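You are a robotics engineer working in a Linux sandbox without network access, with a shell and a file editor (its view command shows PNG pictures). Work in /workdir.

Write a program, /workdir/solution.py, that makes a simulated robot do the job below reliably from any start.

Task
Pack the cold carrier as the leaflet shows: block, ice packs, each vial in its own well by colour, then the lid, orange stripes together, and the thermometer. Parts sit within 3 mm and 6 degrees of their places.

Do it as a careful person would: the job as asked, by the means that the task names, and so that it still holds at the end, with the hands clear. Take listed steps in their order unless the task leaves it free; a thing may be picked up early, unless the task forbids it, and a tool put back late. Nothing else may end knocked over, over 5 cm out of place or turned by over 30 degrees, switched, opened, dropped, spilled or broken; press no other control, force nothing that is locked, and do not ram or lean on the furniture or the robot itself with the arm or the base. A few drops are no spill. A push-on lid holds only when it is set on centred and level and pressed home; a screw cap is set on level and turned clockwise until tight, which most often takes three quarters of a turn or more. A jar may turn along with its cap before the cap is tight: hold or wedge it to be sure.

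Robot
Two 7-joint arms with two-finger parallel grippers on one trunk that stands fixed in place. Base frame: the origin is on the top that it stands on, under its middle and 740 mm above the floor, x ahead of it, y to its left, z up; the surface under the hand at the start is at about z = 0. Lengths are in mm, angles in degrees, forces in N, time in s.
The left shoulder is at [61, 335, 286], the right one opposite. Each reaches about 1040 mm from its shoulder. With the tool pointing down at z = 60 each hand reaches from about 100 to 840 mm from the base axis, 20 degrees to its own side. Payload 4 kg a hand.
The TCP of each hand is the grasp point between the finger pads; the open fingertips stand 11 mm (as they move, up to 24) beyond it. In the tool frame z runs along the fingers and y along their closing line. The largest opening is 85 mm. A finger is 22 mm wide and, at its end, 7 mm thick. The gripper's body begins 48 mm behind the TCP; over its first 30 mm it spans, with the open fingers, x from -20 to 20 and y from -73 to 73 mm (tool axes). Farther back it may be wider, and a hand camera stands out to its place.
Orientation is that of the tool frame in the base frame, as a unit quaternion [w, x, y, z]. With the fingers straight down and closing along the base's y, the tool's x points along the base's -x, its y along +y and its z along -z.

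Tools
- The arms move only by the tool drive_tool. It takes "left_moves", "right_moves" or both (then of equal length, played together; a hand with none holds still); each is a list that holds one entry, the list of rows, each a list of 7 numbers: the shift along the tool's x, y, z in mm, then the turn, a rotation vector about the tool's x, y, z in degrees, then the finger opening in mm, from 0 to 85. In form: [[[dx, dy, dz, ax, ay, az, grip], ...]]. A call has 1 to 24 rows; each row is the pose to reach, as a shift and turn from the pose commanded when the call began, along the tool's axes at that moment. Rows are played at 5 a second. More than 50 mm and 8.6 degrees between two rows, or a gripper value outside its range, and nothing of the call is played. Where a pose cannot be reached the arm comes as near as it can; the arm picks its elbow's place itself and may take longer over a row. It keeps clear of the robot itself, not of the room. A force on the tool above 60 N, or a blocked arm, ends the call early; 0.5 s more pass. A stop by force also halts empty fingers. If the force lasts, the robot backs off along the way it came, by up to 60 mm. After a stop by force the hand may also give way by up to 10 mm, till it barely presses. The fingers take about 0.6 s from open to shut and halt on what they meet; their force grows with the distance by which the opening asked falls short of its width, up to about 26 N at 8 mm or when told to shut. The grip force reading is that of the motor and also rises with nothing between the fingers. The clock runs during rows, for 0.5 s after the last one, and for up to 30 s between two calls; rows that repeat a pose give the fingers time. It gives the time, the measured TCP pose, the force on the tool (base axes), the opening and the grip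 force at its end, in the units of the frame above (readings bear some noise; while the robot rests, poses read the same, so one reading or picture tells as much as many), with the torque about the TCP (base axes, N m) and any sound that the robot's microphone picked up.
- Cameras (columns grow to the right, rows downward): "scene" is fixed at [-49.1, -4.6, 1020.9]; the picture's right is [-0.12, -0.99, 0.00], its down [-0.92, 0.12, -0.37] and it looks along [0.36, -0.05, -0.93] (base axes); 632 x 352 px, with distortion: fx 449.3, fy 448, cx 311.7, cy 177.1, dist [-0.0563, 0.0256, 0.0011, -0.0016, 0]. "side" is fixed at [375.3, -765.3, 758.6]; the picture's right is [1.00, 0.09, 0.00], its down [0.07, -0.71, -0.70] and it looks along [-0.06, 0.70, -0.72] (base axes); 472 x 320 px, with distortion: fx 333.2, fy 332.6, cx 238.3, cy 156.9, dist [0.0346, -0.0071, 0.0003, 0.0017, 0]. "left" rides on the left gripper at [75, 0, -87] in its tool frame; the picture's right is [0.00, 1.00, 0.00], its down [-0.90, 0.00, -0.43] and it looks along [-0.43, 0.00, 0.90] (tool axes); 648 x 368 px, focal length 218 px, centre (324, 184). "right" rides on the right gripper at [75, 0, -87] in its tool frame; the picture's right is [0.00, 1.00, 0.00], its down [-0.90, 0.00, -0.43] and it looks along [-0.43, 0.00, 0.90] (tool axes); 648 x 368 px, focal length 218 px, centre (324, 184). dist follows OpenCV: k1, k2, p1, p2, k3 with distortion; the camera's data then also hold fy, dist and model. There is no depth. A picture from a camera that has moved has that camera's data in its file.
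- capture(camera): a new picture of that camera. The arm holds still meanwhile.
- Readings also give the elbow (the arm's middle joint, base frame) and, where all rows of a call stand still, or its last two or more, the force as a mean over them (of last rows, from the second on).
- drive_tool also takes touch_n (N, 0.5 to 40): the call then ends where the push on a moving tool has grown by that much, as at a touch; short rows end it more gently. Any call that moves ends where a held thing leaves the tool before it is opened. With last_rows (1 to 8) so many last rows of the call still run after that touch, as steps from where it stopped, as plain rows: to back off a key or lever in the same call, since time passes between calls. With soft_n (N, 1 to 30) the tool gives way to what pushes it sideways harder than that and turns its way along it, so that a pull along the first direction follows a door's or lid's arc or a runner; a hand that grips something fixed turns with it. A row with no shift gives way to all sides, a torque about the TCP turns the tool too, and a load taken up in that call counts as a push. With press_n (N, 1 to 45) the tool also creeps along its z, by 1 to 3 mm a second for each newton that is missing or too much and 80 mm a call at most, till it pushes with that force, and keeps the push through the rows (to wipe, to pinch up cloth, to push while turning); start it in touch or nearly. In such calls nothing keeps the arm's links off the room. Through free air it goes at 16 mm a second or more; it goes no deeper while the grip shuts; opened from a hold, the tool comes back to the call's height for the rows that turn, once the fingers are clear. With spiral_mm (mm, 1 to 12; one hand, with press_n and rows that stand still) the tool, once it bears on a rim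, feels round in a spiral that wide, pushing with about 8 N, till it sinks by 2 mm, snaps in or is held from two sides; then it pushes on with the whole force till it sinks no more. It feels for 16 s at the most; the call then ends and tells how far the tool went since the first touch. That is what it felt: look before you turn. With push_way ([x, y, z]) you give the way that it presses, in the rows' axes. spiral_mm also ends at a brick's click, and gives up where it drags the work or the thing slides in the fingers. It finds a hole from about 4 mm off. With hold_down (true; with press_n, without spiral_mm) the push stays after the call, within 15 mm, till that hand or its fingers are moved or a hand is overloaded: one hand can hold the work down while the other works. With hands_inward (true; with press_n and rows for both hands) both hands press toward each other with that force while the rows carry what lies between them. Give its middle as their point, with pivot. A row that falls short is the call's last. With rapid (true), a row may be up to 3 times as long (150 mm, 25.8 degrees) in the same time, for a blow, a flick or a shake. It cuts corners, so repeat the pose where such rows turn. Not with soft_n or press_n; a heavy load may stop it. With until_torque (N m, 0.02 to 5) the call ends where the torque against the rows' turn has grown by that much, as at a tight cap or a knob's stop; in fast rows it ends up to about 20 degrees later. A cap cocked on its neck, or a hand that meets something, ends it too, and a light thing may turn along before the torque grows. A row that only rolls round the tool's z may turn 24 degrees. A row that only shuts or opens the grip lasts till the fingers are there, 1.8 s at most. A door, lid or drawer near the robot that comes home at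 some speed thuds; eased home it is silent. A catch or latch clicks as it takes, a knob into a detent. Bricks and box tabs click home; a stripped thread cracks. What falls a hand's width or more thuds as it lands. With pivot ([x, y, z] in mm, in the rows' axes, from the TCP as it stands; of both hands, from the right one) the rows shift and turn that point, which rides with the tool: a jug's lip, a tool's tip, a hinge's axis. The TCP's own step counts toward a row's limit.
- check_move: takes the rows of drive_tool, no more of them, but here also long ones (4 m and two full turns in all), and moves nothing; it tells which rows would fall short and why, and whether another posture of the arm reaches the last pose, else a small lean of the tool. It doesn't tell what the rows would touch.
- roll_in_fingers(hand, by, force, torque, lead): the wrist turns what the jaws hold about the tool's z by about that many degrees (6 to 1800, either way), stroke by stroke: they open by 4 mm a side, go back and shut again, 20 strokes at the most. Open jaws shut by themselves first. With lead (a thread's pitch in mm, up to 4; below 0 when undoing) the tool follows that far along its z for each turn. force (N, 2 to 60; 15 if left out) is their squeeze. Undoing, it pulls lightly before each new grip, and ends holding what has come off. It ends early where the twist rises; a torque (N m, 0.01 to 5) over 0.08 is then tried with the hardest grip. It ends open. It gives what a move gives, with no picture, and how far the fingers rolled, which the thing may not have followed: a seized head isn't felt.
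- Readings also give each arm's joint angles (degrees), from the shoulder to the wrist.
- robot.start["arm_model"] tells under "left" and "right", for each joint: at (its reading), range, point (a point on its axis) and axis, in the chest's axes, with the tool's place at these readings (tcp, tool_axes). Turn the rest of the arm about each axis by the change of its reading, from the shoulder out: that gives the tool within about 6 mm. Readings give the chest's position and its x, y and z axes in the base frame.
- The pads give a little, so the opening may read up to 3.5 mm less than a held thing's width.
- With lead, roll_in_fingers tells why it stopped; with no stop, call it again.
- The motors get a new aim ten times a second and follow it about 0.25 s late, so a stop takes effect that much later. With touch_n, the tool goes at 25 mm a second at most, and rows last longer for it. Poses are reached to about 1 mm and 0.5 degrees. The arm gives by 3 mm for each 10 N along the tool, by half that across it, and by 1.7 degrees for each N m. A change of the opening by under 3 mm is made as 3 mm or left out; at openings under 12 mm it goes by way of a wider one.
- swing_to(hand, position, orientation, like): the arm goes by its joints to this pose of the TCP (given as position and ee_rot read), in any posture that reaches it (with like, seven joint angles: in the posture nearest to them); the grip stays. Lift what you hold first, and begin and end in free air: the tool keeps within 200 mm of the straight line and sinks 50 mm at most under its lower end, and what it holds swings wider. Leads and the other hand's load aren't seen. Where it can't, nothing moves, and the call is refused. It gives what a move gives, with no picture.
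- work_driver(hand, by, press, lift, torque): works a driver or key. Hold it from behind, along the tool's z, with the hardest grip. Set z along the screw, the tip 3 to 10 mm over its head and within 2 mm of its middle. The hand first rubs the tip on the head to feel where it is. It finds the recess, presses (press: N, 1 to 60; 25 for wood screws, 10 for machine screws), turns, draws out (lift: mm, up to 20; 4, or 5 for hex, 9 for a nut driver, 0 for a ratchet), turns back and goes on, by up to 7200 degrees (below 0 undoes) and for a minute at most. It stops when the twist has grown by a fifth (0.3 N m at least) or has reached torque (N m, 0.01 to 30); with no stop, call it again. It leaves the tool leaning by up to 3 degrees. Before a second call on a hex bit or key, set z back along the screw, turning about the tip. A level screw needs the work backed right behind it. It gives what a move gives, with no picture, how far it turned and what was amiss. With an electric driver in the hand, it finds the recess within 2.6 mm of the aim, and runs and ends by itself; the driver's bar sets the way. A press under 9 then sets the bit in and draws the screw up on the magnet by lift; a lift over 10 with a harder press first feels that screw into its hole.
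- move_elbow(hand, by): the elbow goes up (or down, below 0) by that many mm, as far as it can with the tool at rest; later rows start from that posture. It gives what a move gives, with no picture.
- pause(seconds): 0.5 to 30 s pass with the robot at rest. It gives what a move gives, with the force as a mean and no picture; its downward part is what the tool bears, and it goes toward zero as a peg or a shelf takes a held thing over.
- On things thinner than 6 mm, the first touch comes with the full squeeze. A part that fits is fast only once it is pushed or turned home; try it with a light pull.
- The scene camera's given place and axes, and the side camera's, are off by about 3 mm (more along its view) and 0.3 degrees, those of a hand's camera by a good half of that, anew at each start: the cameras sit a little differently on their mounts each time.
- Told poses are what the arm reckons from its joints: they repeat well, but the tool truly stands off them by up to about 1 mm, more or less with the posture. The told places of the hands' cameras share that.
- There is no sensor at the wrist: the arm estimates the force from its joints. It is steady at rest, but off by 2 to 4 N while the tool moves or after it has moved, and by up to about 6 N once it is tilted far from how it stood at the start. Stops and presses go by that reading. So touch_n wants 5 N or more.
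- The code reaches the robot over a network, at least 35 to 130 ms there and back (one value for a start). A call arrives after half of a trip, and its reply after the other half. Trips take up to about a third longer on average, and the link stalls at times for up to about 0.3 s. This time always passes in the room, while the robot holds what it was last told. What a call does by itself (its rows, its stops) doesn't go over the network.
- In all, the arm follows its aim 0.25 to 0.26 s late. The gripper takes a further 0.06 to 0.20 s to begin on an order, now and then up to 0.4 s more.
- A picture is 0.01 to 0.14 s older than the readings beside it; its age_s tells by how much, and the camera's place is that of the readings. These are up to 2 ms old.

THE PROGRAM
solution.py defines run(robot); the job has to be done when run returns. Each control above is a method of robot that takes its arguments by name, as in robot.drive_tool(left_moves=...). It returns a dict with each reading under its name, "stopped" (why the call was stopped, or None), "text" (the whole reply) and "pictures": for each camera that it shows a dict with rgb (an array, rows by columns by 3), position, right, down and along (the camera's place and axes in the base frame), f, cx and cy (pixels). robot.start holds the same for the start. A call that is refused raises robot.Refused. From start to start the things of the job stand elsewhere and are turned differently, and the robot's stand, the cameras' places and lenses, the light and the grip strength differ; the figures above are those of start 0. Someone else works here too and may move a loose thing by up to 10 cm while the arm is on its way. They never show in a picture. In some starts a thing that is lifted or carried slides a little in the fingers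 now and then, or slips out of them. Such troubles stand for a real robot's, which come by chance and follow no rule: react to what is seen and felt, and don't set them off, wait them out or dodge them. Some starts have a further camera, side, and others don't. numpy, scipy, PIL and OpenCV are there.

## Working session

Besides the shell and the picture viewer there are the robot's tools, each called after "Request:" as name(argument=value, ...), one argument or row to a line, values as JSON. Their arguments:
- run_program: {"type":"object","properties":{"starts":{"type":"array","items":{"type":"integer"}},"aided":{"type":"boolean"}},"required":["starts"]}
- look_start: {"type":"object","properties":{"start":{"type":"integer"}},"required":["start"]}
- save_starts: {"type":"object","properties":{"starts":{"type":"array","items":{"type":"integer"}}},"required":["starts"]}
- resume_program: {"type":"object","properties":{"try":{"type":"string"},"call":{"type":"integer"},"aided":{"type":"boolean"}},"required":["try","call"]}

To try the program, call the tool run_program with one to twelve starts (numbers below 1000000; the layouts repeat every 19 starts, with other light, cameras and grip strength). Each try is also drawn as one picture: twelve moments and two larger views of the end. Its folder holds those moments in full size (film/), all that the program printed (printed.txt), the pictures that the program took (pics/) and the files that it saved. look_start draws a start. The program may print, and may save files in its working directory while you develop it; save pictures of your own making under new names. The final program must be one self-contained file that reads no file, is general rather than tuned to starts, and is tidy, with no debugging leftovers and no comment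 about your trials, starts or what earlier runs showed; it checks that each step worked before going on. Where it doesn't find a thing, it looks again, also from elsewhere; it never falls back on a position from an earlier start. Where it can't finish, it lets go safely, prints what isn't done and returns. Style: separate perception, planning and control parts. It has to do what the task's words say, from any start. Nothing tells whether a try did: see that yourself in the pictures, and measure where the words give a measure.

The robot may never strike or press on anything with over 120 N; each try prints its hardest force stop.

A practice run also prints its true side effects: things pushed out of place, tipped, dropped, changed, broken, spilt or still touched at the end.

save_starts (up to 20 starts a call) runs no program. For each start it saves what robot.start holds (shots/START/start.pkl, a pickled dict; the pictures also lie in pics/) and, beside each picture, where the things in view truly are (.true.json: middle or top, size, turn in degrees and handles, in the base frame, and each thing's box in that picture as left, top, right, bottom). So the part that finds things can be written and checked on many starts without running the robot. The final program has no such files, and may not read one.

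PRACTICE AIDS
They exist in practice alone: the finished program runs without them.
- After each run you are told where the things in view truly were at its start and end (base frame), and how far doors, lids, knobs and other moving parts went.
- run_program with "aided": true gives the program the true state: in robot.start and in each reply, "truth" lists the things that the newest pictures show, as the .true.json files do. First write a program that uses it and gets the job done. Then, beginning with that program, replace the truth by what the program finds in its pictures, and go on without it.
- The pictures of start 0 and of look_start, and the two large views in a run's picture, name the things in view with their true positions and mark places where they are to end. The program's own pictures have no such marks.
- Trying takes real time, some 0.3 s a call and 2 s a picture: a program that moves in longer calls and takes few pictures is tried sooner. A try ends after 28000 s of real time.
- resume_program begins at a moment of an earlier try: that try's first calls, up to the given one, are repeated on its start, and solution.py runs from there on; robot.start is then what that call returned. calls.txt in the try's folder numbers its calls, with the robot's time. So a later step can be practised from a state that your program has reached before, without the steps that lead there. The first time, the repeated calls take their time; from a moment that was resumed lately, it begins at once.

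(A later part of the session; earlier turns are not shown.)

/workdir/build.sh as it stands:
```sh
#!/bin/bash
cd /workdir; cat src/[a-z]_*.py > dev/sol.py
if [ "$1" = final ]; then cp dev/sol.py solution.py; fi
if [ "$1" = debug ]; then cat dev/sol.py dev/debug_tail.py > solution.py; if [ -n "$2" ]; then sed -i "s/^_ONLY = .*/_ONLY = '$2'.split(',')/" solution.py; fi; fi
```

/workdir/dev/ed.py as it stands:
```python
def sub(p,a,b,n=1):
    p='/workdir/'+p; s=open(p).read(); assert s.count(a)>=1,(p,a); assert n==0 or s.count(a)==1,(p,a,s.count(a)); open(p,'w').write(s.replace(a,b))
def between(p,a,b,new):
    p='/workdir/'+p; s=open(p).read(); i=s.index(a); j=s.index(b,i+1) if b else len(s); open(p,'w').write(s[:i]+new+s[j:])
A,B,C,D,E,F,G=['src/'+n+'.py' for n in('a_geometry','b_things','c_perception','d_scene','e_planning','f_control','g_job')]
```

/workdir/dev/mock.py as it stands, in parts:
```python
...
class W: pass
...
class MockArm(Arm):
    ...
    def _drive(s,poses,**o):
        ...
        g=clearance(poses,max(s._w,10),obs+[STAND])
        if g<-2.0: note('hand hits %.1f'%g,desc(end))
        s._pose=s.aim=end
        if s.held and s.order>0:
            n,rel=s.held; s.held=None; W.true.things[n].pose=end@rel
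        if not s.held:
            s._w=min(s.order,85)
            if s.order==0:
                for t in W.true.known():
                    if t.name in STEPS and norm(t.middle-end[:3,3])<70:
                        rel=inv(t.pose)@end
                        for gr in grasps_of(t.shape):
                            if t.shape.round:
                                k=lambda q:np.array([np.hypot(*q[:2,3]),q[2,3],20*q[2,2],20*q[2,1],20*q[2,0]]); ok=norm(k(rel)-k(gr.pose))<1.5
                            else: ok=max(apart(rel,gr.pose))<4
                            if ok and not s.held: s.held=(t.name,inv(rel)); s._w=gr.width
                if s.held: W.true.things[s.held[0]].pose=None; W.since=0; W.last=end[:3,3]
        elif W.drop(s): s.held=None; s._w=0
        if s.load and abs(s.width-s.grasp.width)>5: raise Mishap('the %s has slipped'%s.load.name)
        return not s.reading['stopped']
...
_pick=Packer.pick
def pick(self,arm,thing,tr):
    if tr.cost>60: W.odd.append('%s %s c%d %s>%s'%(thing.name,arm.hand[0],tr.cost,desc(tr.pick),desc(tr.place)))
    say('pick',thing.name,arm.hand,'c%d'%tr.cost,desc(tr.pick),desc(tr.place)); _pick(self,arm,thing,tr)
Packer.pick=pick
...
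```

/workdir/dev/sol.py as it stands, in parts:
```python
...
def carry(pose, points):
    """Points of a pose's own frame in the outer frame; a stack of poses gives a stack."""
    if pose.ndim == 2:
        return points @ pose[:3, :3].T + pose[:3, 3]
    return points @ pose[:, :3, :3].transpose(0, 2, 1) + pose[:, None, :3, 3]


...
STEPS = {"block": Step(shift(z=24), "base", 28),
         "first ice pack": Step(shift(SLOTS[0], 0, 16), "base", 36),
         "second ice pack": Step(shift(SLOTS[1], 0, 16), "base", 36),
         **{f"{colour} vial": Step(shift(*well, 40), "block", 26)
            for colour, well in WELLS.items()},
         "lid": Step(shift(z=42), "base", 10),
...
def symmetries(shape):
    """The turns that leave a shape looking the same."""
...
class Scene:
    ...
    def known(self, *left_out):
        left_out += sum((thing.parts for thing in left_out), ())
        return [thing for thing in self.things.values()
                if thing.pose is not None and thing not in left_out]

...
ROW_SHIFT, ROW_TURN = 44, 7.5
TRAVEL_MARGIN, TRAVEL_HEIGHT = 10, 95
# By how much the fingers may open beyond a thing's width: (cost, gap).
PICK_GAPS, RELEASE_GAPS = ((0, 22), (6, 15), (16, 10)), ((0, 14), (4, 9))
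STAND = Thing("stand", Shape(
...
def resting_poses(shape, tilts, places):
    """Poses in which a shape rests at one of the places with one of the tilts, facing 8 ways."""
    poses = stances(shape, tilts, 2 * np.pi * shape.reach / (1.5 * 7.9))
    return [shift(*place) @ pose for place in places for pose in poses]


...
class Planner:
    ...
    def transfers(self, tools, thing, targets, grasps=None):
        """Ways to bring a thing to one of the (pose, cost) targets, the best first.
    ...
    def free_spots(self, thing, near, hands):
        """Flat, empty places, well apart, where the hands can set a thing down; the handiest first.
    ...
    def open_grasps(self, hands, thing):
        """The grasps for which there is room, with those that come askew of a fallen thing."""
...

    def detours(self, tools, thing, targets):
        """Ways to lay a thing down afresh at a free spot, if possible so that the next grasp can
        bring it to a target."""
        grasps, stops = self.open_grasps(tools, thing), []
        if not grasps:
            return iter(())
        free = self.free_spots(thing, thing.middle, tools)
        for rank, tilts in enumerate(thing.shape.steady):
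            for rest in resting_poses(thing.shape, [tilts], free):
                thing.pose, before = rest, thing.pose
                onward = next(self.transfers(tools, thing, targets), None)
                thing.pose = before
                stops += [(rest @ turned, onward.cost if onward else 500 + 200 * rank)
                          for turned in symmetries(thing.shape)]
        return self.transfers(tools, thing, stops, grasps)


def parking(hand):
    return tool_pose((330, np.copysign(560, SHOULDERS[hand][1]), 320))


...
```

```bash
cd /workdir/dev; export OMP_NUM_THREADS=1 OPENBLAS_NUM_THREADS=1; pkill -f mock.py; cat > e1.py <<'EOF'
from ed import *
between('dev/mock.py',"                for t in W.true.known():\n                    if t.name in STEPS and norm","                if s.held: W.true","""                n,tr=W.tr; t=W.true.things[n]
                if t.pose is not None and norm(t.middle-carry(end@inv(tr.grasp.approach),t.shape.middle))<3: s.held=(n,inv(tr.grasp.pose)); s._w=tr.grasp.width
""")
sub('dev/mock.py',"def pick(self,arm,thing,tr):\n","def pick(self,arm,thing,tr):\n    W.tr=thing.name,tr\n")
between(E,'    def detours(self','\n\ndef parking','''    def detours(self, tools, thing, targets):
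        """Ways to lay a thing down afresh at a free spot, if possible so that the next grasp can
        bring it to a target, or else into a better stance."""
        grasps, stops = self.open_grasps(tools, thing), []
        if not grasps:
            return iter(())
        free, before = self.free_spots(thing, thing.middle, tools), thing.pose
        for rank, tilts in enumerate(thing.shape.steady):
            goals = targets + [(pose, cost + 100) for pose, cost in stops if cost < DEAD_END]
            for rest in resting_poses(thing.shape, [tilts], free):
                thing.pose = rest
                onward = next(self.transfers(tools, thing, goals), None)
                stops += [(rest @ turned, onward.cost if onward else DEAD_END + 200 * rank)
                          for turned in symmetries(thing.shape)]
        thing.pose = before
        return self.transfers(tools, thing, stops, grasps)
''')
sub(E,"TRAVEL_MARGIN, TRAVEL_HEIGHT = 10, 95\n","TRAVEL_MARGIN, TRAVEL_HEIGHT = 10, 95\nDEAD_END = 900  # the cost of a stop from which no way is known to lead on\n")
EOF
python e1.py; ../build.sh; (timeout 550 python mock.py "[1]" "[60,64,68]" -v | grep -v "c[0-9]\?[0-9] (" | cut -c1-150 | head -40) > /tmp/a.txt & (timeout 550 python mock.py "[1]" "[73]" -v;  timeout 200 python mock.py "[2]" "[74]" -v) | grep -v "c[0-9]\?[0-9] ("| cut -c1-150 | head -30; wait; cat /tmp/a.txt
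```

```text
    DROP block at [ 467. -306.   42.] t90
    Trying again: the block has slipped.
    pick block right c524 (460,-313,67 l45 y48) (457,-278,73 l45 y-44)
    pick block right c216 (452,-247,108 l45 y-135) (471,-291,53 l45 y-45)
    DROP blue vial at [ 387. -159.    6.] t90
    Trying again: the blue vial has slipped.
    pick blue vial left c323 (389,-152,25 l0 y87) (220,-113,25 l0 y90)
    pick blue vial right c184 (188,-120,23 l55 y-180) (426,-100,97 l35 y85)
    Trying again: the right hand has no way to [ 189. -120.   49.].
    pick blue vial left c213 (191,-120,25 l45 y-180) (421,-101,93 l44 y70)
    pick thermometer right c293 (569,-441,25 l34 y111) (382,137,39 l55 y-45)
    pick thermometer right c129 (355,164,46 l34 y135) (463,-47,136 l55 y130)
73 16 seed 1 ok calls 306 rows 2284 pics 114 swings 1 67s
       Trying again: the right hand has no way to [ 189. -120.   49.].
    DROP white vial at [ 125. -273.    6.] t90
    Trying again: the white vial has slipped.
    pick white vial right c461 (121,-251,25 l45 y-88) (363,-516,25 l45 y45)
    pick white vial right c177 (397,-482,27 l35 y45) (248,-19,89 l54 y-123)
    DROP thermometer at [ 324. -308.   30.] t90
    Trying again: the thermometer has slipped.
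    pick thermometer right c175 (320,-344,41 l45 y83) (276,-38,138 l45 y-32)
74 17 seed 2 ok calls 285 rows 2020 pics 119 swings 0 29s
    DROP block at [ 432. -236.   41.] t90
    Trying again: the block has slipped.
    pick block left c538 (423,-232,66 l45 y-26) (500,-74,57 l45 y90)
    pick block right c222 (482,-100,93 l44 y0) (440,-215,53 l45 y90)
    DROP yellow vial at [ 346. -460.    6.] t90
    Trying again: the yellow vial has slipped.
    pick yellow vial right c244 (373,-461,25 l45 y175) (307,-94,92 l45 y-38)
    pick thermometer right c273 (529,-508,26 l44 y11) (381,138,41 l45 y-44)
    pick thermometer right c131 (355,164,43 l35 y135) (389,-30,135 l55 y156)
60 3 seed 1 ok calls 293 rows 2161 pics 111 swings 0 30s
    DROP block at [ 407. -253.   42.] t90
    Trying again: the block has slipped.
    pick block right c1337 (410,-262,66 l45 y-61) (377,-241,72 l45 y-135)
    pick block right c401 (366,-266,111 l0 y135) (233,-33,96 l0 y-45)
    pick block right c231 (227,-27,93 l45 y135) (404,-260,53 l45 y180)
    DROP white vial at [ 457. -360.   21.] t90
    Trying again: the white vial has slipped.
    pick white vial right c167 (472,-337,40 l45 y56) (447,-23,92 l44 y144)
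64 7 seed 1 ok calls 287 rows 2038 pics 119 swings 0 19s
    DROP second ice pack at [314. 116.  24.] t90
    Trying again: the second ice pack has slipped.
    pick second ice pack right c200 (289,126,39 l35 y164) (460,-295,75 l54 y90)
    DROP green vial at [310.   8.   6.] t90
    Trying again: the green vial has slipped.
    pick green vial right c227 (308,15,25 l0 y-84) (467,-219,41 l0 y180)
    pick green vial right c164 (460,-244,42 l35 y-89) (406,-80,90 l54 y82)
    pick thermometer right c184 (538,-453,42 l3 y-97) (487,-512,44 l0 y135)
    pick thermometer right c135 (475,-524,29 l35 y-135) (335,-126,136 l54 y97)
68 11 seed 1 ok calls 285 rows 2014 pics 111 swings 0 62s
```

```bash
cd /workdir; ./build.sh debug; cd dev; export OMP_NUM_THREADS=1 OPENBLAS_NUM_THREADS=1; nohup nice python mock.py "[2,3,4,5]" "range(59,78)" > /tmp/mock1.txt 2>&1 &
```

```text
(no output)
```

Request:
run_program(
  starts=[141,142,143,144,145,146],
  aided=true,
)

```text
start 141: the program ran to its end; ended at 460 s after 368 calls; force stops 0; side effects: none; picture: runs/032_start141/film.png
truly, at the start (base frame, mm): cold carrier base middle [357.0, 193.0, 26.0], turned -7.0 degrees; cold block middle [473.0, -27.0, 37.0], turned -26.0 degrees; cold carrier lid middle [445.0, 419.0, 63.0], turned -88.0 degrees; frozen vial middle [360.0, -27.0, 29.0], turned -92.0 degrees; frozen vial middle [357.0, -102.0, 29.0], turned -92.0 degrees; frozen vial middle [375.0, -256.0, 25.0], turned 59.0 degrees; frozen vial middle [295.0, -25.0, 29.0], turned -92.0 degrees; frozen vial middle [292.0, -100.0, 29.0], turned -92.0 degrees; frozen vial middle [203.0, -244.0, 25.0], turned -71.0 degrees; ice pack middle [303.0, 465.0, 37.0], turned -88.0 degrees; ice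 pack middle [306.0, 365.0, 37.0], turned -88.0 degrees; dial thermometer middle [455.0, -180.0, 28.0], turned -92.0 degrees; ice pack board middle [385.0, 417.0, 8.0], turned -88.0 degrees; teal t-shirt middle [404.0, 680.0, 49.0], its own corners (two of the hem, then the upper outer ends) [[413.0, 587.0, 10.0], [385.0, 690.0, 7.0], [534.0, 599.0, 17.0], [344.0, 612.0, 6.0]], the middle of its top edge [436.0, 789.0, 10.0], 12% lying open; laundry basket middle [427.0, 688.0, 43.0], turned 0.0 degrees; vial board middle [382.0, -103.0, 19.0], turned -92.0 degrees
truly, at the end (base frame, mm): cold carrier base middle [357.0, 193.0, 26.0], turned -7.0 degrees; cold block middle [358.0, 193.0, 45.0], turned -7.0 degrees; cold carrier lid middle [358.0, 193.0, 89.0], turned -7.0 degrees; frozen vial middle [390.0, 175.0, 65.0], turned -74.0 degrees; frozen vial middle [326.0, 211.0, 65.0], turned 90.0 degrees; frozen vial middle [394.0, 203.0, 65.0], turned -45.0 degrees; frozen vial middle [322.0, 183.0, 65.0], turned -37.0 degrees; ice pack middle [424.0, 185.0, 49.0], turned 173.0 degrees; ice pack middle [290.0, 202.0, 49.0], turned 173.0 degrees; dial thermometer middle [418.0, 219.0, 102.0], turned -8.0 degrees; teal t-shirt middle [404.0, 680.0, 49.0], its own corners (two of the hem, then the upper outer ends) [[413.0, 587.0, 10.0], [385.0, 690.0, 7.0], [534.0, 599.0, 17.0], [344.0, 612.0, 6.0]], the middle of its top edge [436.0, 789.0, 10.0], 12% lying open; laundry basket middle [427.0, 688.0, 43.0], turned 0.0 degrees; ice pack board middle [385.0, 417.0, 8.0], turned -88.0 degrees
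Trying again: the fingers didn't close on the lid.
The carrier is packed.
calls 368 time 460.4 cpu 74

start 142: the program ran to its end; ended at 588 s after 459 calls; force stops 0; side effects: none; picture: runs/032_start142/film.png
truly, at the start (base frame, mm): cold carrier base middle [189.0, -48.0, 26.0], turned 46.0 degrees; cold block middle [376.0, -215.0, 37.0], turned 12.0 degrees; cold carrier lid middle [367.0, 237.0, 63.0], turned 0.0 degrees; frozen vial middle [262.0, -233.0, 29.0], turned -90.0 degrees; frozen vial middle [262.0, -308.0, 29.0], turned -90.0 degrees; frozen vial middle [262.0, -383.0, 29.0], turned -90.0 degrees; frozen vial middle [197.0, -233.0, 29.0], turned -90.0 degrees; frozen vial middle [139.0, -347.0, 25.0], turned 113.0 degrees; frozen vial middle [225.0, -474.0, 25.0], turned -148.0 degrees; ice pack middle [207.0, 258.0, 37.0], turned -90.0 degrees; ice pack middle [207.0, 158.0, 37.0], turned -90.0 degrees; dial thermometer middle [483.0, -307.0, 24.0], turned 48.0 degrees; cold carrier leaflet middle [544.0, -50.0, 133.0], turned -90.0 degrees; vial board middle [287.0, -308.0, 19.0], turned -90.0 degrees; ice pack board middle [287.0, 208.0, 8.0], turned -90.0 degrees
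truly, at the end (base frame, mm): cold carrier base middle [189.0, -48.0, 26.0], turned 46.0 degrees; cold block middle [188.0, -48.0, 45.0], turned 46.0 degrees; cold carrier lid middle [188.0, -49.0, 89.0], turned 46.0 degrees; frozen vial middle [198.0, -57.0, 65.0], turned -11.0 degrees; frozen vial middle [221.0, -34.0, 65.0], turned -12.0 degrees; frozen vial middle [154.0, -62.0, 65.0], turned -1.0 degrees; frozen vial middle [177.0, -38.0, 65.0], turned -79.0 degrees; frozen vial middle [201.0, -14.0, 65.0], turned 175.0 degrees; frozen vial middle [173.0, -82.0, 65.0], turned 19.0 degrees; ice pack middle [236.0, 2.0, 49.0], turned -134.0 degrees; ice pack middle [141.0, -96.0, 49.0], turned -134.0 degrees; dial thermometer middle [203.0, 15.0, 102.0], turned 46.0 degrees; teal t-shirt middle [304.0, 480.0, 49.0], its own corners (two of the hem, then the upper outer ends) [[313.0, 387.0, 10.0], [285.0, 490.0, 7.0], [434.0, 399.0, 17.0], [244.0, 412.0, 6.0]], the middle of its top edge [336.0, 589.0, 10.0], 12% lying open; laundry basket middle [327.0, 488.0, 43.0], turned 0.0 degrees; vial board middle [287.0, -308.0, 19.0], turned -90.0 degrees
The carrier is packed.
calls 459 time 587.7 cpu 104

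start 143: the program ran to its end; ended at 645 s after 483 calls; force stops 0; side effects: none; picture: runs/032_start143/film.png
truly, at the start (base frame, mm): cold carrier base middle [373.0, 193.0, 26.0], turned -7.0 degrees; cold block middle [455.0, -27.0, 37.0], turned 118.0 degrees; cold carrier lid middle [497.0, 452.0, 63.0], turned -178.0 degrees; frozen vial middle [353.0, -31.0, 29.0], turned -89.0 degrees; frozen vial middle [354.0, -106.0, 29.0], turned -89.0 degrees; frozen vial middle [417.0, -255.0, 25.0], turned -22.0 degrees; frozen vial middle [288.0, -32.0, 29.0], turned -89.0 degrees; frozen vial middle [289.0, -107.0, 29.0], turned -89.0 degrees; frozen vial middle [364.0, -259.0, 25.0], turned -147.0 degrees; ice pack middle [300.0, 470.0, 37.0], turned -90.0 degrees; ice pack middle [301.0, 370.0, 37.0], turned -90.0 degrees; dial thermometer middle [595.0, -79.0, 16.0], turned -86.0 degrees; ice pack board middle [380.0, 421.0, 8.0], turned -90.0 degrees; vial board middle [379.0, -106.0, 19.0], turned -89.0 degrees; cold carrier leaflet middle [644.0, 150.0, 133.0], turned -90.0 degrees; teal t-shirt middle [404.0, 680.0, 49.0], its own corners (two of the hem, then the upper outer ends) [[413.0, 587.0, 10.0], [385.0, 690.0, 7.0], [534.0, 599.0, 17.0], [344.0, 612.0, 6.0]], the middle of its top edge [436.0, 789.0, 10.0], 12% lying open
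truly, at the end (base frame, mm): cold carrier base middle [373.0, 193.0, 26.0], turned -7.0 degrees; cold block middle [373.0, 194.0, 45.0], turned 173.0 degrees; cold carrier lid middle [374.0, 193.0, 89.0], turned -7.0 degrees; frozen vial middle [372.0, 180.0, 65.0], turned -59.0 degrees; frozen vial middle [406.0, 176.0, 65.0], turned -56.0 degrees; frozen vial middle [341.0, 211.0, 65.0], turned 45.0 degrees; frozen vial middle [375.0, 207.0, 65.0], turned -62.0 degrees; frozen vial middle [409.0, 203.0, 65.0], turned -56.0 degrees; frozen vial middle [338.0, 184.0, 65.0], turned -113.0 degrees; ice pack middle [307.0, 202.0, 49.0], turned 173.0 degrees; ice pack middle [442.0, 185.0, 49.0], turned 173.0 degrees; dial thermometer middle [435.0, 220.0, 102.0], turned -6.0 degrees; teal t-shirt middle [404.0, 680.0, 49.0], its own corners (two of the hem, then the upper outer ends) [[413.0, 587.0, 10.0], [385.0, 690.0, 7.0], [534.0, 599.0, 17.0], [344.0, 612.0, 6.0]], the middle of its top edge [436.0, 789.0, 10.0], 12% lying open; laundry basket middle [427.0, 688.0, 43.0], turned 0.0 degrees; ice pack board middle [380.0, 421.0, 8.0], turned -90.0 degrees
The carrier is packed.
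calls 483 time 645.0 cpu 117

start 144: the program ran to its end; ended at 527 s after 398 calls; force stops 0; side effects: none; picture: runs/032_start144/film.png
truly, at the start (base frame, mm): cold carrier base middle [373.0, -60.0, 26.0], turned -158.0 degrees; cold block middle [436.0, -237.0, 37.0], turned 85.0 degrees; cold carrier lid middle [422.0, 223.0, 63.0], turned -99.0 degrees; frozen vial middle [362.0, -233.0, 29.0], turned -90.0 degrees; frozen vial middle [362.0, -308.0, 29.0], turned -90.0 degrees; frozen vial middle [373.0, -456.0, 25.0], turned -86.0 degrees; frozen vial middle [297.0, -233.0, 29.0], turned -90.0 degrees; frozen vial middle [238.0, -320.0, 25.0], turned -66.0 degrees; frozen vial middle [297.0, -383.0, 29.0], turned -90.0 degrees; ice pack middle [297.0, 237.0, 37.0], turned -85.0 degrees; ice pack middle [305.0, 137.0, 37.0], turned -85.0 degrees; dial thermometer middle [524.0, -449.0, 16.0], turned -97.0 degrees; vial board middle [387.0, -308.0, 19.0], turned -90.0 degrees; cold carrier leaflet middle [644.0, -50.0, 133.0], turned -90.0 degrees; ice pack board middle [381.0, 194.0, 8.0], turned -85.0 degrees
truly, at the end (base frame, mm): cold carrier base middle [373.0, -60.0, 26.0], turned -158.0 degrees; cold block middle [374.0, -60.0, 45.0], turned 22.0 degrees; cold carrier lid middle [374.0, -59.0, 89.0], turned -158.0 degrees; frozen vial middle [369.0, -46.0, 65.0], turned -71.0 degrees; frozen vial middle [337.0, -59.0, 65.0], turned -47.0 degrees; frozen vial middle [410.0, -60.0, 65.0], turned -13.0 degrees; frozen vial middle [379.0, -72.0, 65.0], turned -72.0 degrees; frozen vial middle [347.0, -86.0, 65.0], turned -36.0 degrees; frozen vial middle [400.0, -34.0, 65.0], turned -45.0 degrees; ice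 pack middle [310.0, -85.0, 49.0], turned -158.0 degrees; ice pack middle [437.0, -34.0, 49.0], turned -158.0 degrees; dial thermometer middle [335.0, -112.0, 102.0], turned -158.0 degrees; teal t-shirt middle [404.0, 480.0, 49.0], its own corners (two of the hem, then the upper outer ends) [[413.0, 387.0, 10.0], [385.0, 490.0, 7.0], [534.0, 399.0, 17.0], [344.0, 412.0, 6.0]], the middle of its top edge [436.0, 589.0, 10.0], 12% lying open; laundry basket middle [427.0, 488.0, 43.0], turned 0.0 degrees; vial board middle [387.0, -308.0, 19.0], turned -90.0 degrees
The carrier is packed.
calls 398 time 527.5 cpu 96

start 145: the program ran to its end; ended at 535 s after 422 calls; force stops 0; side effects: none; picture: runs/032_start145/film.png
truly, at the start (base frame, mm): cold carrier base middle [428.0, 188.0, 26.0], turned 177.0 degrees; cold block middle [443.0, -26.0, 37.0], turned 15.0 degrees; cold carrier lid middle [526.0, 439.0, 63.0], turned -3.0 degrees; frozen vial middle [362.0, -33.0, 29.0], turned -90.0 degrees; frozen vial middle [362.0, -108.0, 29.0], turned -90.0 degrees; frozen vial middle [350.0, -260.0, 25.0], turned 141.0 degrees; frozen vial middle [297.0, -33.0, 29.0], turned -90.0 degrees; frozen vial middle [297.0, -108.0, 29.0], turned -90.0 degrees; frozen vial middle [297.0, -183.0, 29.0], turned -90.0 degrees; ice pack middle [307.0, 458.0, 37.0], turned -90.0 degrees; ice pack middle [307.0, 358.0, 37.0], turned -90.0 degrees; dial thermometer middle [530.0, -194.0, 19.0], turned -53.0 degrees; ice pack board middle [387.0, 408.0, 8.0], turned -90.0 degrees; vial board middle [387.0, -108.0, 19.0], turned -90.0 degrees; teal t-shirt middle [404.0, 680.0, 49.0], its own corners (two of the hem, then the upper outer ends)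 [[413.0, 587.0, 10.0], [385.0, 690.0, 7.0], [534.0, 599.0, 17.0], [344.0, 612.0, 6.0]], the middle of its top edge [436.0, 789.0, 10.0], 12% lying open; laundry basket middle [427.0, 688.0, 43.0], turned 0.0 degrees
truly, at the end (base frame, mm): cold carrier base middle [428.0, 188.0, 26.0], turned 177.0 degrees; cold block middle [429.0, 187.0, 45.0], turned -3.0 degrees; cold carrier lid middle [427.0, 188.0, 89.0], turned 177.0 degrees; frozen vial middle [430.0, 201.0, 65.0], turned -84.0 degrees; frozen vial middle [396.0, 204.0, 65.0], turned -44.0 degrees; frozen vial middle [462.0, 172.0, 65.0], turned -150.0 degrees; frozen vial middle [428.0, 174.0, 65.0], turned -57.0 degrees; frozen vial middle [394.0, 176.0, 65.0], turned -54.0 degrees; frozen vial middle [463.0, 199.0, 65.0], turned -46.0 degrees; dial thermometer middle [370.0, 157.0, 102.0], turned 176.0 degrees; teal t-shirt middle [404.0, 680.0, 49.0], its own corners (two of the hem, then the upper outer ends) [[413.0, 587.0, 10.0], [385.0, 690.0, 7.0], [534.0, 599.0, 17.0], [344.0, 612.0, 6.0]], the middle of its top edge [436.0, 789.0, 10.0], 12% lying open; laundry basket middle [427.0, 688.0, 43.0], turned 0.0 degrees; ice pack board middle [387.0, 408.0, 8.0], turned -90.0 degrees
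Trying again: the first ice pack has slipped.
Trying again: the blue vial has slipped.
The carrier is packed.
calls 422 time 535.4 cpu 96

start 146: the program ran to its end; ended at 496 s after 378 calls; force stops 0; side effects: none; picture: runs/032_start146/film.png
truly, at the start (base frame, mm): cold carrier base middle [335.0, -64.0, 26.0], turned 174.0 degrees; cold block middle [462.0, -268.0, 37.0], turned -90.0 degrees; cold carrier lid middle [441.0, 210.0, 63.0], turned -88.0 degrees; frozen vial middle [362.0, -233.0, 29.0], turned -90.0 degrees; frozen vial middle [362.0, -308.0, 29.0], turned -90.0 degrees; frozen vial middle [356.0, -471.0, 25.0], turned 39.0 degrees; frozen vial middle [297.0, -233.0, 29.0], turned -90.0 degrees; frozen vial middle [297.0, -308.0, 29.0], turned -90.0 degrees; frozen vial middle [177.0, -431.0, 25.0], turned 128.0 degrees; ice pack middle [299.0, 255.0, 37.0], turned -88.0 degrees; ice pack middle [303.0, 155.0, 37.0], turned -88.0 degrees; dial thermometer middle [462.0, -383.0, 28.0], turned -90.0 degrees; vial board middle [387.0, -308.0, 19.0], turned -90.0 degrees; cold carrier leaflet middle [644.0, -50.0, 133.0], turned -90.0 degrees; ice pack board middle [381.0, 208.0, 8.0], turned -88.0 degrees
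truly, at the end (base frame, mm): cold carrier base middle [335.0, -65.0, 26.0], turned 174.0 degrees; cold block middle [335.0, -64.0, 45.0], turned -6.0 degrees; cold carrier lid middle [336.0, -65.0, 89.0], turned 174.0 degrees; frozen vial middle [337.0, -50.0, 65.0], turned -53.0 degrees; frozen vial middle [303.0, -47.0, 65.0], turned -28.0 degrees; frozen vial middle [367.0, -82.0, 65.0], turned 100.0 degrees; frozen vial middle [333.0, -79.0, 65.0], turned -98.0 degrees; frozen vial middle [300.0, -75.0, 65.0], turned -75.0 degrees; frozen vial middle [371.0, -54.0, 65.0], turned -138.0 degrees; ice pack middle [268.0, -58.0, 49.0], turned 174.0 degrees; ice pack middle [403.0, -72.0, 49.0], turned 174.0 degrees; dial thermometer middle [277.0, -93.0, 102.0], turned 175.0 degrees; teal t-shirt middle [404.0, 480.0, 49.0], its own corners (two of the hem, then the upper outer ends) [[413.0, 387.0, 10.0], [385.0, 490.0, 7.0], [534.0, 399.0, 17.0], [344.0, 412.0, 6.0]], the middle of its top edge [436.0, 589.0, 10.0], 12% lying open; laundry basket middle [427.0, 488.0, 43.0], turned 0.0 degrees; vial board middle [387.0, -308.0, 19.0], turned -90.0 degrees
The carrier is packed.
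calls 378 time 496.2 cpu 75
```

```bash
cd /workdir; grep -c " ok " /tmp/mock1.txt; grep -A5 "\*\*" /tmp/mock1.txt | head -60; tail -3 /tmp/mock1.txt; ps aux | grep mock | head -3; wc -l src/*
```

```text
37
75 18 seed 3 ok calls 273 rows 1914 pics 109 swings 0 49s
76 0 seed 3 ok calls 270 rows 1881 pics 115 swings 1 10s
       Trying again: there is no place to look from.
agent     3450  0.0  0.0   4320  2624 ?        S    18:19   0:00 grep mock
   154 src/a_geometry.py
   141 src/b_things.py
   504 src/c_perception.py
   400 src/d_scene.py
   470 src/e_planning.py
   132 src/f_control.py
   404 src/g_job.py
  2205 total
```

```bash
cd /workdir; cat src/a_geometry.py src/b_things.py
```

```text
"""Packs the cold carrier as its leaflet shows.

Lengths are in mm, angles in degrees, poses are 4 x 4 matrices in the base frame. The file has
five parts: geometry, the things of the job, perception, planning and control.
"""
import collections
import contextlib
import copy
import functools
import heapq
import itertools
from dataclasses import dataclass, field

import cv2
import numpy as np
from numpy.linalg import inv, norm
from scipy.optimize import least_squares
from scipy.spatial.transform import Rotation

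# ======================================================================================
# Geometry
# ======================================================================================


def shift(x=0.0, y=0.0, z=0.0):
    pose = np.eye(4)
    pose[:3, 3] = x, y, z
    return pose


def turn(x=0.0, y=0.0, z=0.0):
    """The pose that turns by a rotation vector."""
    pose = np.eye(4)
    pose[:3, :3] = cv2.Rodrigues(np.radians([x, y, z]))[0]
    return pose


def rotation_vector(pose):
    return np.degrees(Rotation.from_matrix(pose[:3, :3]).as_rotvec())


def carry(pose, points):
    """Points of a pose's own frame in the outer frame; a stack of poses gives a stack."""
    if pose.ndim == 2:
        return points @ pose[:3, :3].T + pose[:3, 3]
    return points @ pose[:, :3, :3].transpose(0, 2, 1) + pose[:, None, :3, 3]


def heading(vector):
    return np.degrees(np.arctan2(vector[1], vector[0]))


def wrap(angle):
    return (angle + 180) % 360 - 180


def tilt(pose):
    """The angle between a pose's z axis and straight up."""
    return np.degrees(np.arccos(np.clip(pose[2, 2], -1, 1)))


def apart(first, second):
    """The distance and the angle between two poses."""
    between = inv(first) @ second
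    return norm(between[:3, 3]), norm(rotation_vector(between))


def unit(vectors):
    return vectors / np.maximum(norm(vectors, axis=-1, keepdims=True), 1e-9)


def spots(xs, ys, zs):
    return np.array(list(itertools.product(xs, ys, zs)), float)


class Prism:
    """An upright prism whose section is a rounded rectangle or a circle. Its upper and lower
    edges are rounded off by the bevel."""

    def __init__(self, length, width, radius, bottom, top, x=0.0, y=0.0, bevel=0.0):
        self.radius, self.bottom, self.top, self.bevel = radius, bottom, top, bevel
        self.middle = np.array([x, y, (bottom + top) / 2])
        self.half = np.array([length, width, top - bottom]) / 2
        self.core = self.half[:2] - radius

    def ring(self, spacing):
        """Points round the section, their outward normals and the length that each stands for."""
        points, normals, lengths = [], [], []
        for quarter, corner in enumerate(self.core * [[1, 1], [-1, 1], [-1, -1], [1, -1]]):
            out = np.array([np.cos(quarter * np.pi / 2), np.sin(quarter * np.pi / 2)])
            back = np.array([out[1], -out[0]])
            straight, arc = 2 * self.core[1 - quarter % 2], self.radius * np.pi / 2
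            count = int(np.ceil(straight / spacing))
            for k in range(count):
                points.append(corner + self.radius * out + back * straight * (k + 0.5) / count)
                normals.append(out)
                lengths.append(straight / count)
            count = round(arc / spacing) if self.core.any() else max(2, round(arc / spacing))
            for k in range(count):
                angle = (quarter + (k + 0.5) / count) * np.pi / 2
                normals.append([np.cos(angle), np.sin(angle)])
                points.append(corner + self.radius * np.array(normals[-1]))
                lengths.append(arc / count)
        return np.array(points) + self.middle[:2], np.array(normals), np.array(lengths)

    def flank(self, eyes, side):
        """Where the section's outline turns away from each eye, on its left or right side."""
        eyes = eyes[:, :2] - self.middle[:2]
        point = np.zeros_like(eyes)
        for _ in range(3):
            normal = unit(point - eyes)[:, ::-1] * [-side, side]
            point = np.sign(normal) * self.core + self.radius * normal
        return point + self.middle[:2], (np.abs(eyes) > self.half[:2] + 5).any(axis=1)

    def distance(self, points):
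        """The distance of points from the prism, below zero inside it."""
        offset = np.abs(points - self.middle)
        flat = offset[..., :2] - self.core
        sideways = (np.hypot(*np.moveaxis(np.maximum(flat, 0), -1, 0))
                    + np.minimum(flat.max(axis=-1), 0) - self.radius)
        upward = offset[..., 2] - self.half[2]
        return (np.hypot(np.maximum(sideways, 0), np.maximum(upward, 0))
                + np.minimum(np.maximum(sideways, upward), 0))

    def hides(self, points, eye, margin):
        """Whether the prism, grown by the margin, stands between each point and the eye."""
        start, ray = points - self.middle, eye - points + 1e-9
        half = self.half + margin
        if self.core.any():
            half[:2] -= 0.3 * self.radius * (margin < 0)
        ends = np.array([(-half - start) / ray, (half - start) / ray])
        enter = np.maximum(ends.min(axis=0).max(axis=-1), 0)
        leave = np.minimum(ends.max(axis=0).min(axis=-1), 1)
        if self.core.any():
            return enter < leave
        start, ray = start[..., :2], ray[..., :2]
        nearest = np.clip(-(start * ray).sum(-1) / (ray * ray).sum(-1), enter, leave)
        return (enter < leave) & (norm(start + nearest[..., None] * ray, axis=-1) < half[0])

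    def surface(self, spacing):
        """Points all over the prism's sides and ends."""
        ring = self.ring(spacing)[0] - self.middle[:2]
        levels = np.linspace(-1, 1, 1 + int(np.ceil(2 * self.half[2] / spacing)))
        scales = np.linspace(1, 0, 1 + int(np.ceil(self.half[:2].min() / spacing)))[1:]
        rings = [(1, level) for level in levels] + list(itertools.product(scales, (-1, 1)))
        return self.middle + np.vstack([
            np.column_stack([ring * scale, np.full(len(ring), level * self.half[2])])
            for scale, level in rings])


def cylinder(diameter, bottom, top, x=0.0, y=0.0, bevel=0.0):
    return Prism(diameter, diameter, diameter / 2, bottom, top, x, y, bevel)


# ======================================================================================
# The things of the job. Each has its frame in the middle of its foot, with z up.
# ======================================================================================

UPRIGHT = [(0, 0)]


@dataclass(eq=False)
class Shape:
    solids: list                                 # prisms that make up its body
    marks: list = field(default_factory=list)    # (flat prism, 1 if darker inside, -1 if lighter)
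    patches: list = field(default_factory=list)  # (colour, points that show it)
    rests: list = (UPRIGHT,)                     # groups of tilts (about x, y), likeliest first
    steady: tuple = ((0, 0),)                    # tilts in which to set it down, best first
    sinks: tuple = (0,)                          # how deep it may stand in a board
    sure: float = 0.45                           # the share of edges that leaves no doubt
    seams: tuple = ()                            # heights at which solids meet without an edge
    marks_only: bool = False                     # the solids' edges are not to be seen
    outlines: dict = field(default_factory=dict)

    def __post_init__(self):
        self.skin = np.vstack([solid.surface(min(12.0, solid.half.max())) for solid in self.solids])
        self.middle = (self.skin.min(axis=0) + self.skin.max(axis=0)) / 2
        self.height = self.skin[:, 2].max()
        self.girth = np.ptp(self.skin[:, :2], axis=0).min()
        self.reach = norm(self.skin - self.middle, axis=1).max()
        self.round = not any(solid.core.any() for solid in self.solids)
        self.probes = self.middle + self.reach * spots(*([[0], [0], (-1, 1)] if self.round
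                                                         else [(-1, 1), [0], (0, 1)]))


@dataclass(eq=False)
class Thing:
    name: str
    shape: Shape
    pose: np.ndarray = None
    last_place: np.ndarray = None                # where it was when it was lost
    turn_known: bool = False                     # of the thermometer: its needle has been seen
    doubtful: bool = False                       # the pictures bear its pose out only weakly
    refuted: list = field(default_factory=list)  # places where it seemed to be but wasn't
    parts: tuple = ()                            # other things that its shape takes in

    @property
    def middle(self):
        return carry(self.pose, self.shape.middle)


WELLS = {"green": (-34, 14), "red": (0, 14), "white": (34, 14),
         "yellow": (-34, -14), "black": (0, -14), "blue": (34, -14)}
SLOTS = (-68, 68)
PORT = (56, 34)
BOARD_TOP = 16
HUB_HEIGHT, NEEDLE_ANGLE = 48.5, 31.2

BASE = Shape(
    [Prism(195.1, 115.1, 11.3, 0.7, 41.7), Prism(170.2, 89.2, 2.3, 41.7, 52)],
    [(Prism(99.4, 55.2, 0, 51.5, 51.5), 1), (Prism(160, 6, 0, 42.4, 42.4, y=-53), 0)]
    + [(Prism(19.3, 57, 0, 51.5, 51.5, x=x), 1) for x in SLOTS],
    [("orange", spots((-70, -35, 0, 35, 70), [-53], [42.5])),
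     ("dark", spots((-70, 0, 70), (-36, 36), [52]))])
BLOCK = Shape(
    [Prism(97, 53.2, 1.5, 1, 42)],
    [(cylinder(14.3, 42, 42, x, y), 1) for x, y in WELLS.values()],
    [("dim", spots((-34, 0, 34), (-14, 14), [42])), ("plain", spots((-17, 17), (-14, 14), [42]))],
    rests=[UPRIGHT, [(25, 0), (0, 20)], [(90, 0), (0, 90), (180, 0)]],
    steady=((0, 0), (0, 90), (90, 0), (180, 0)))
ICE_PACK = Shape(
    [Prism(17.9, 55.6, 5, 2.5, 63.5)],
    patches=[("ice", spots((-5, 5), (-22, 0, 22), (20, 40, 60)))],
    rests=[UPRIGHT, [(0, 90), (90, 0)], [(0, 35), (0, 70), (45, 0)]],
    steady=((0, 0), (90, 0), (0, 90)), sinks=(0, 12), sure=0.4)
LID = Shape(
    [Prism(196, 116, 12.8, 0, 69.3), Prism(58, 15.1, 2.2, 70, 92.5)],
    [(cylinder(18.5, 69.8, 69.8, *PORT), -1), (cylinder(6, 69.8, 69.8, *PORT), 1)],
    [("navy", spots((-88, -50, 88), (-48, 0, 48), [70])), ("dark", spots((-20, 0, 20), [0], [92])),
     ("plain", spots((52, 60), (30, 38), [70]))],
    rests=[UPRIGHT, [(18, 0), (-18, 0), (0, 14), (0, -14)]])
VIAL = [cylinder(13, 39, 50), cylinder(12.4, 12, 37), cylinder(12, 1.5, 12)]
VIALS = {colour: Shape(
    VIAL, seams=(12, 37, 39) if colour == "white" else (),
    patches=[("plain", spots([0], [0], (43, 49))) if colour == "white" else
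             (colour, spots([0], [0], (16, 24, 31, 43, 49)))],
    rests=[UPRIGHT, [(90, 0)], [(180, 0), (60, 0), (120, 0)]],
    steady=((0, 0), (90, 0)), sinks=(0, 12), sure=0.4)
    for colour in WELLS}
THERMOMETER = Shape(
    [cylinder(32, 34, 48, bevel=1.5), cylinder(4, 0.5, 36, bevel=2)],
    [(cylinder(28.8, 48, 48), -1)],
    rests=[UPRIGHT + [(180, 0)], [(90, 0)], [(40, 0), (68, 0)]],
    steady=((90, 0), (180, 0)), sinks=(12,), sure=0.4)
BOARD = Shape(
    [Prism(260, 280, 6, 0, 15.5)],
    patches=[("cream", np.vstack([spots((-120, 120), (-130, -65, 0, 65, 130), [16]),
                                  spots((-60, 0, 60), (-130, 130), [16])]))])
VIAL_HOLES = Shape(
    BOARD.solids, [(cylinder(14.5, 16, 16, x, y), 1) for x in (-75, 0, 75) for y in (-25, -90)],
    marks_only=True)
VIAL_BOARD = Shape(BOARD.solids + [cylinder(16, 16, 38, 75, 75)], VIAL_HOLES.marks, BOARD.patches)
BASKET = Shape(
    [Prism(286, 214, 20, 0, 92)],
    [(Prism(286, 214, 20, 85, 85), -1), (Prism(277, 205, 16, 85, 85), 1)],
    [("teal", spots((-60, 0), (-40, 0, 40), [55]))], marks_only=True)
LEAFLET = Shape(
    [Prism(420, 300, 0, -100, 0, y=150)], [(Prism(420, 300, 0, 0, 0, y=150), -1)],
    [("cream", spots((-205, -70, 70, 205), (5, 50), [0]))], marks_only=True)
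# Finer shapes for what shows only from as near as a thing in the fingers is, or from the side.
CLOSE_UPS = {
    ICE_PACK: Shape([Prism(17.9, 55.6, 5, 0, 66, bevel=2.3)], patches=ICE_PACK.patches),
    THERMOMETER: Shape(THERMOMETER.solids,
                       THERMOMETER.marks + [(cylinder(2.6, HUB_HEIGHT, HUB_HEIGHT), 1)])}
# A thermometer that stands face up: its side mirrors what is round it and shows no lower rim.
DIAL = Shape(THERMOMETER.solids, CLOSE_UPS[THERMOMETER].marks, seams=(34,))
# The carrier with everything in it that goes under the lid.
PACKED = Shape(
    BASE.solids + [Prism(97, 53.2, 1.5, 52, 66)]
    + [Prism(17.9, 55.6, 5, 52, 80, x=x) for x in SLOTS]
    + [cylinder(12.8, 66, 90, *well) for well in WELLS.values()],
    BASE.marks[1:2], BASE.patches[1:] + [("ice", spots(SLOTS, (-18, 0, 18), [80]))])
LEAFLET_STANCE = shift(z=5) @ turn(z=-90) @ turn(x=60)

# The leaflet: each part in its order, with its seat in the frame of the carrier's base, the part
# that has the hole for it, and how deep it goes into that hole.
Step = collections.namedtuple("Step", "seat support depth")
STEPS = {"block": Step(shift(z=24), "base", 28),
         "first ice pack": Step(shift(SLOTS[0], 0, 16), "base", 36),
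         "second ice pack": Step(shift(SLOTS[1], 0, 16), "base", 36),
         **{f"{colour} vial": Step(shift(*well, 40), "block", 26)
            for colour, well in WELLS.items()},
         "lid": Step(shift(z=42), "base", 10),
         "thermometer": Step(shift(*PORT, 78), "lid", 35)}


def symmetries(shape):
    """The turns that leave a shape looking the same."""
    if shape.round:
        return [turn(z=angle) for angle in range(0, 360, 15)]
    halves = {LID: [], BLOCK: [turn(z=180)], ICE_PACK: [turn(z=180), turn(x=180), turn(y=180)]}
    return [shift(*shape.middle) @ turned @ shift(*-shape.middle)
            for turned in [np.eye(4)] + halves[shape]]
```

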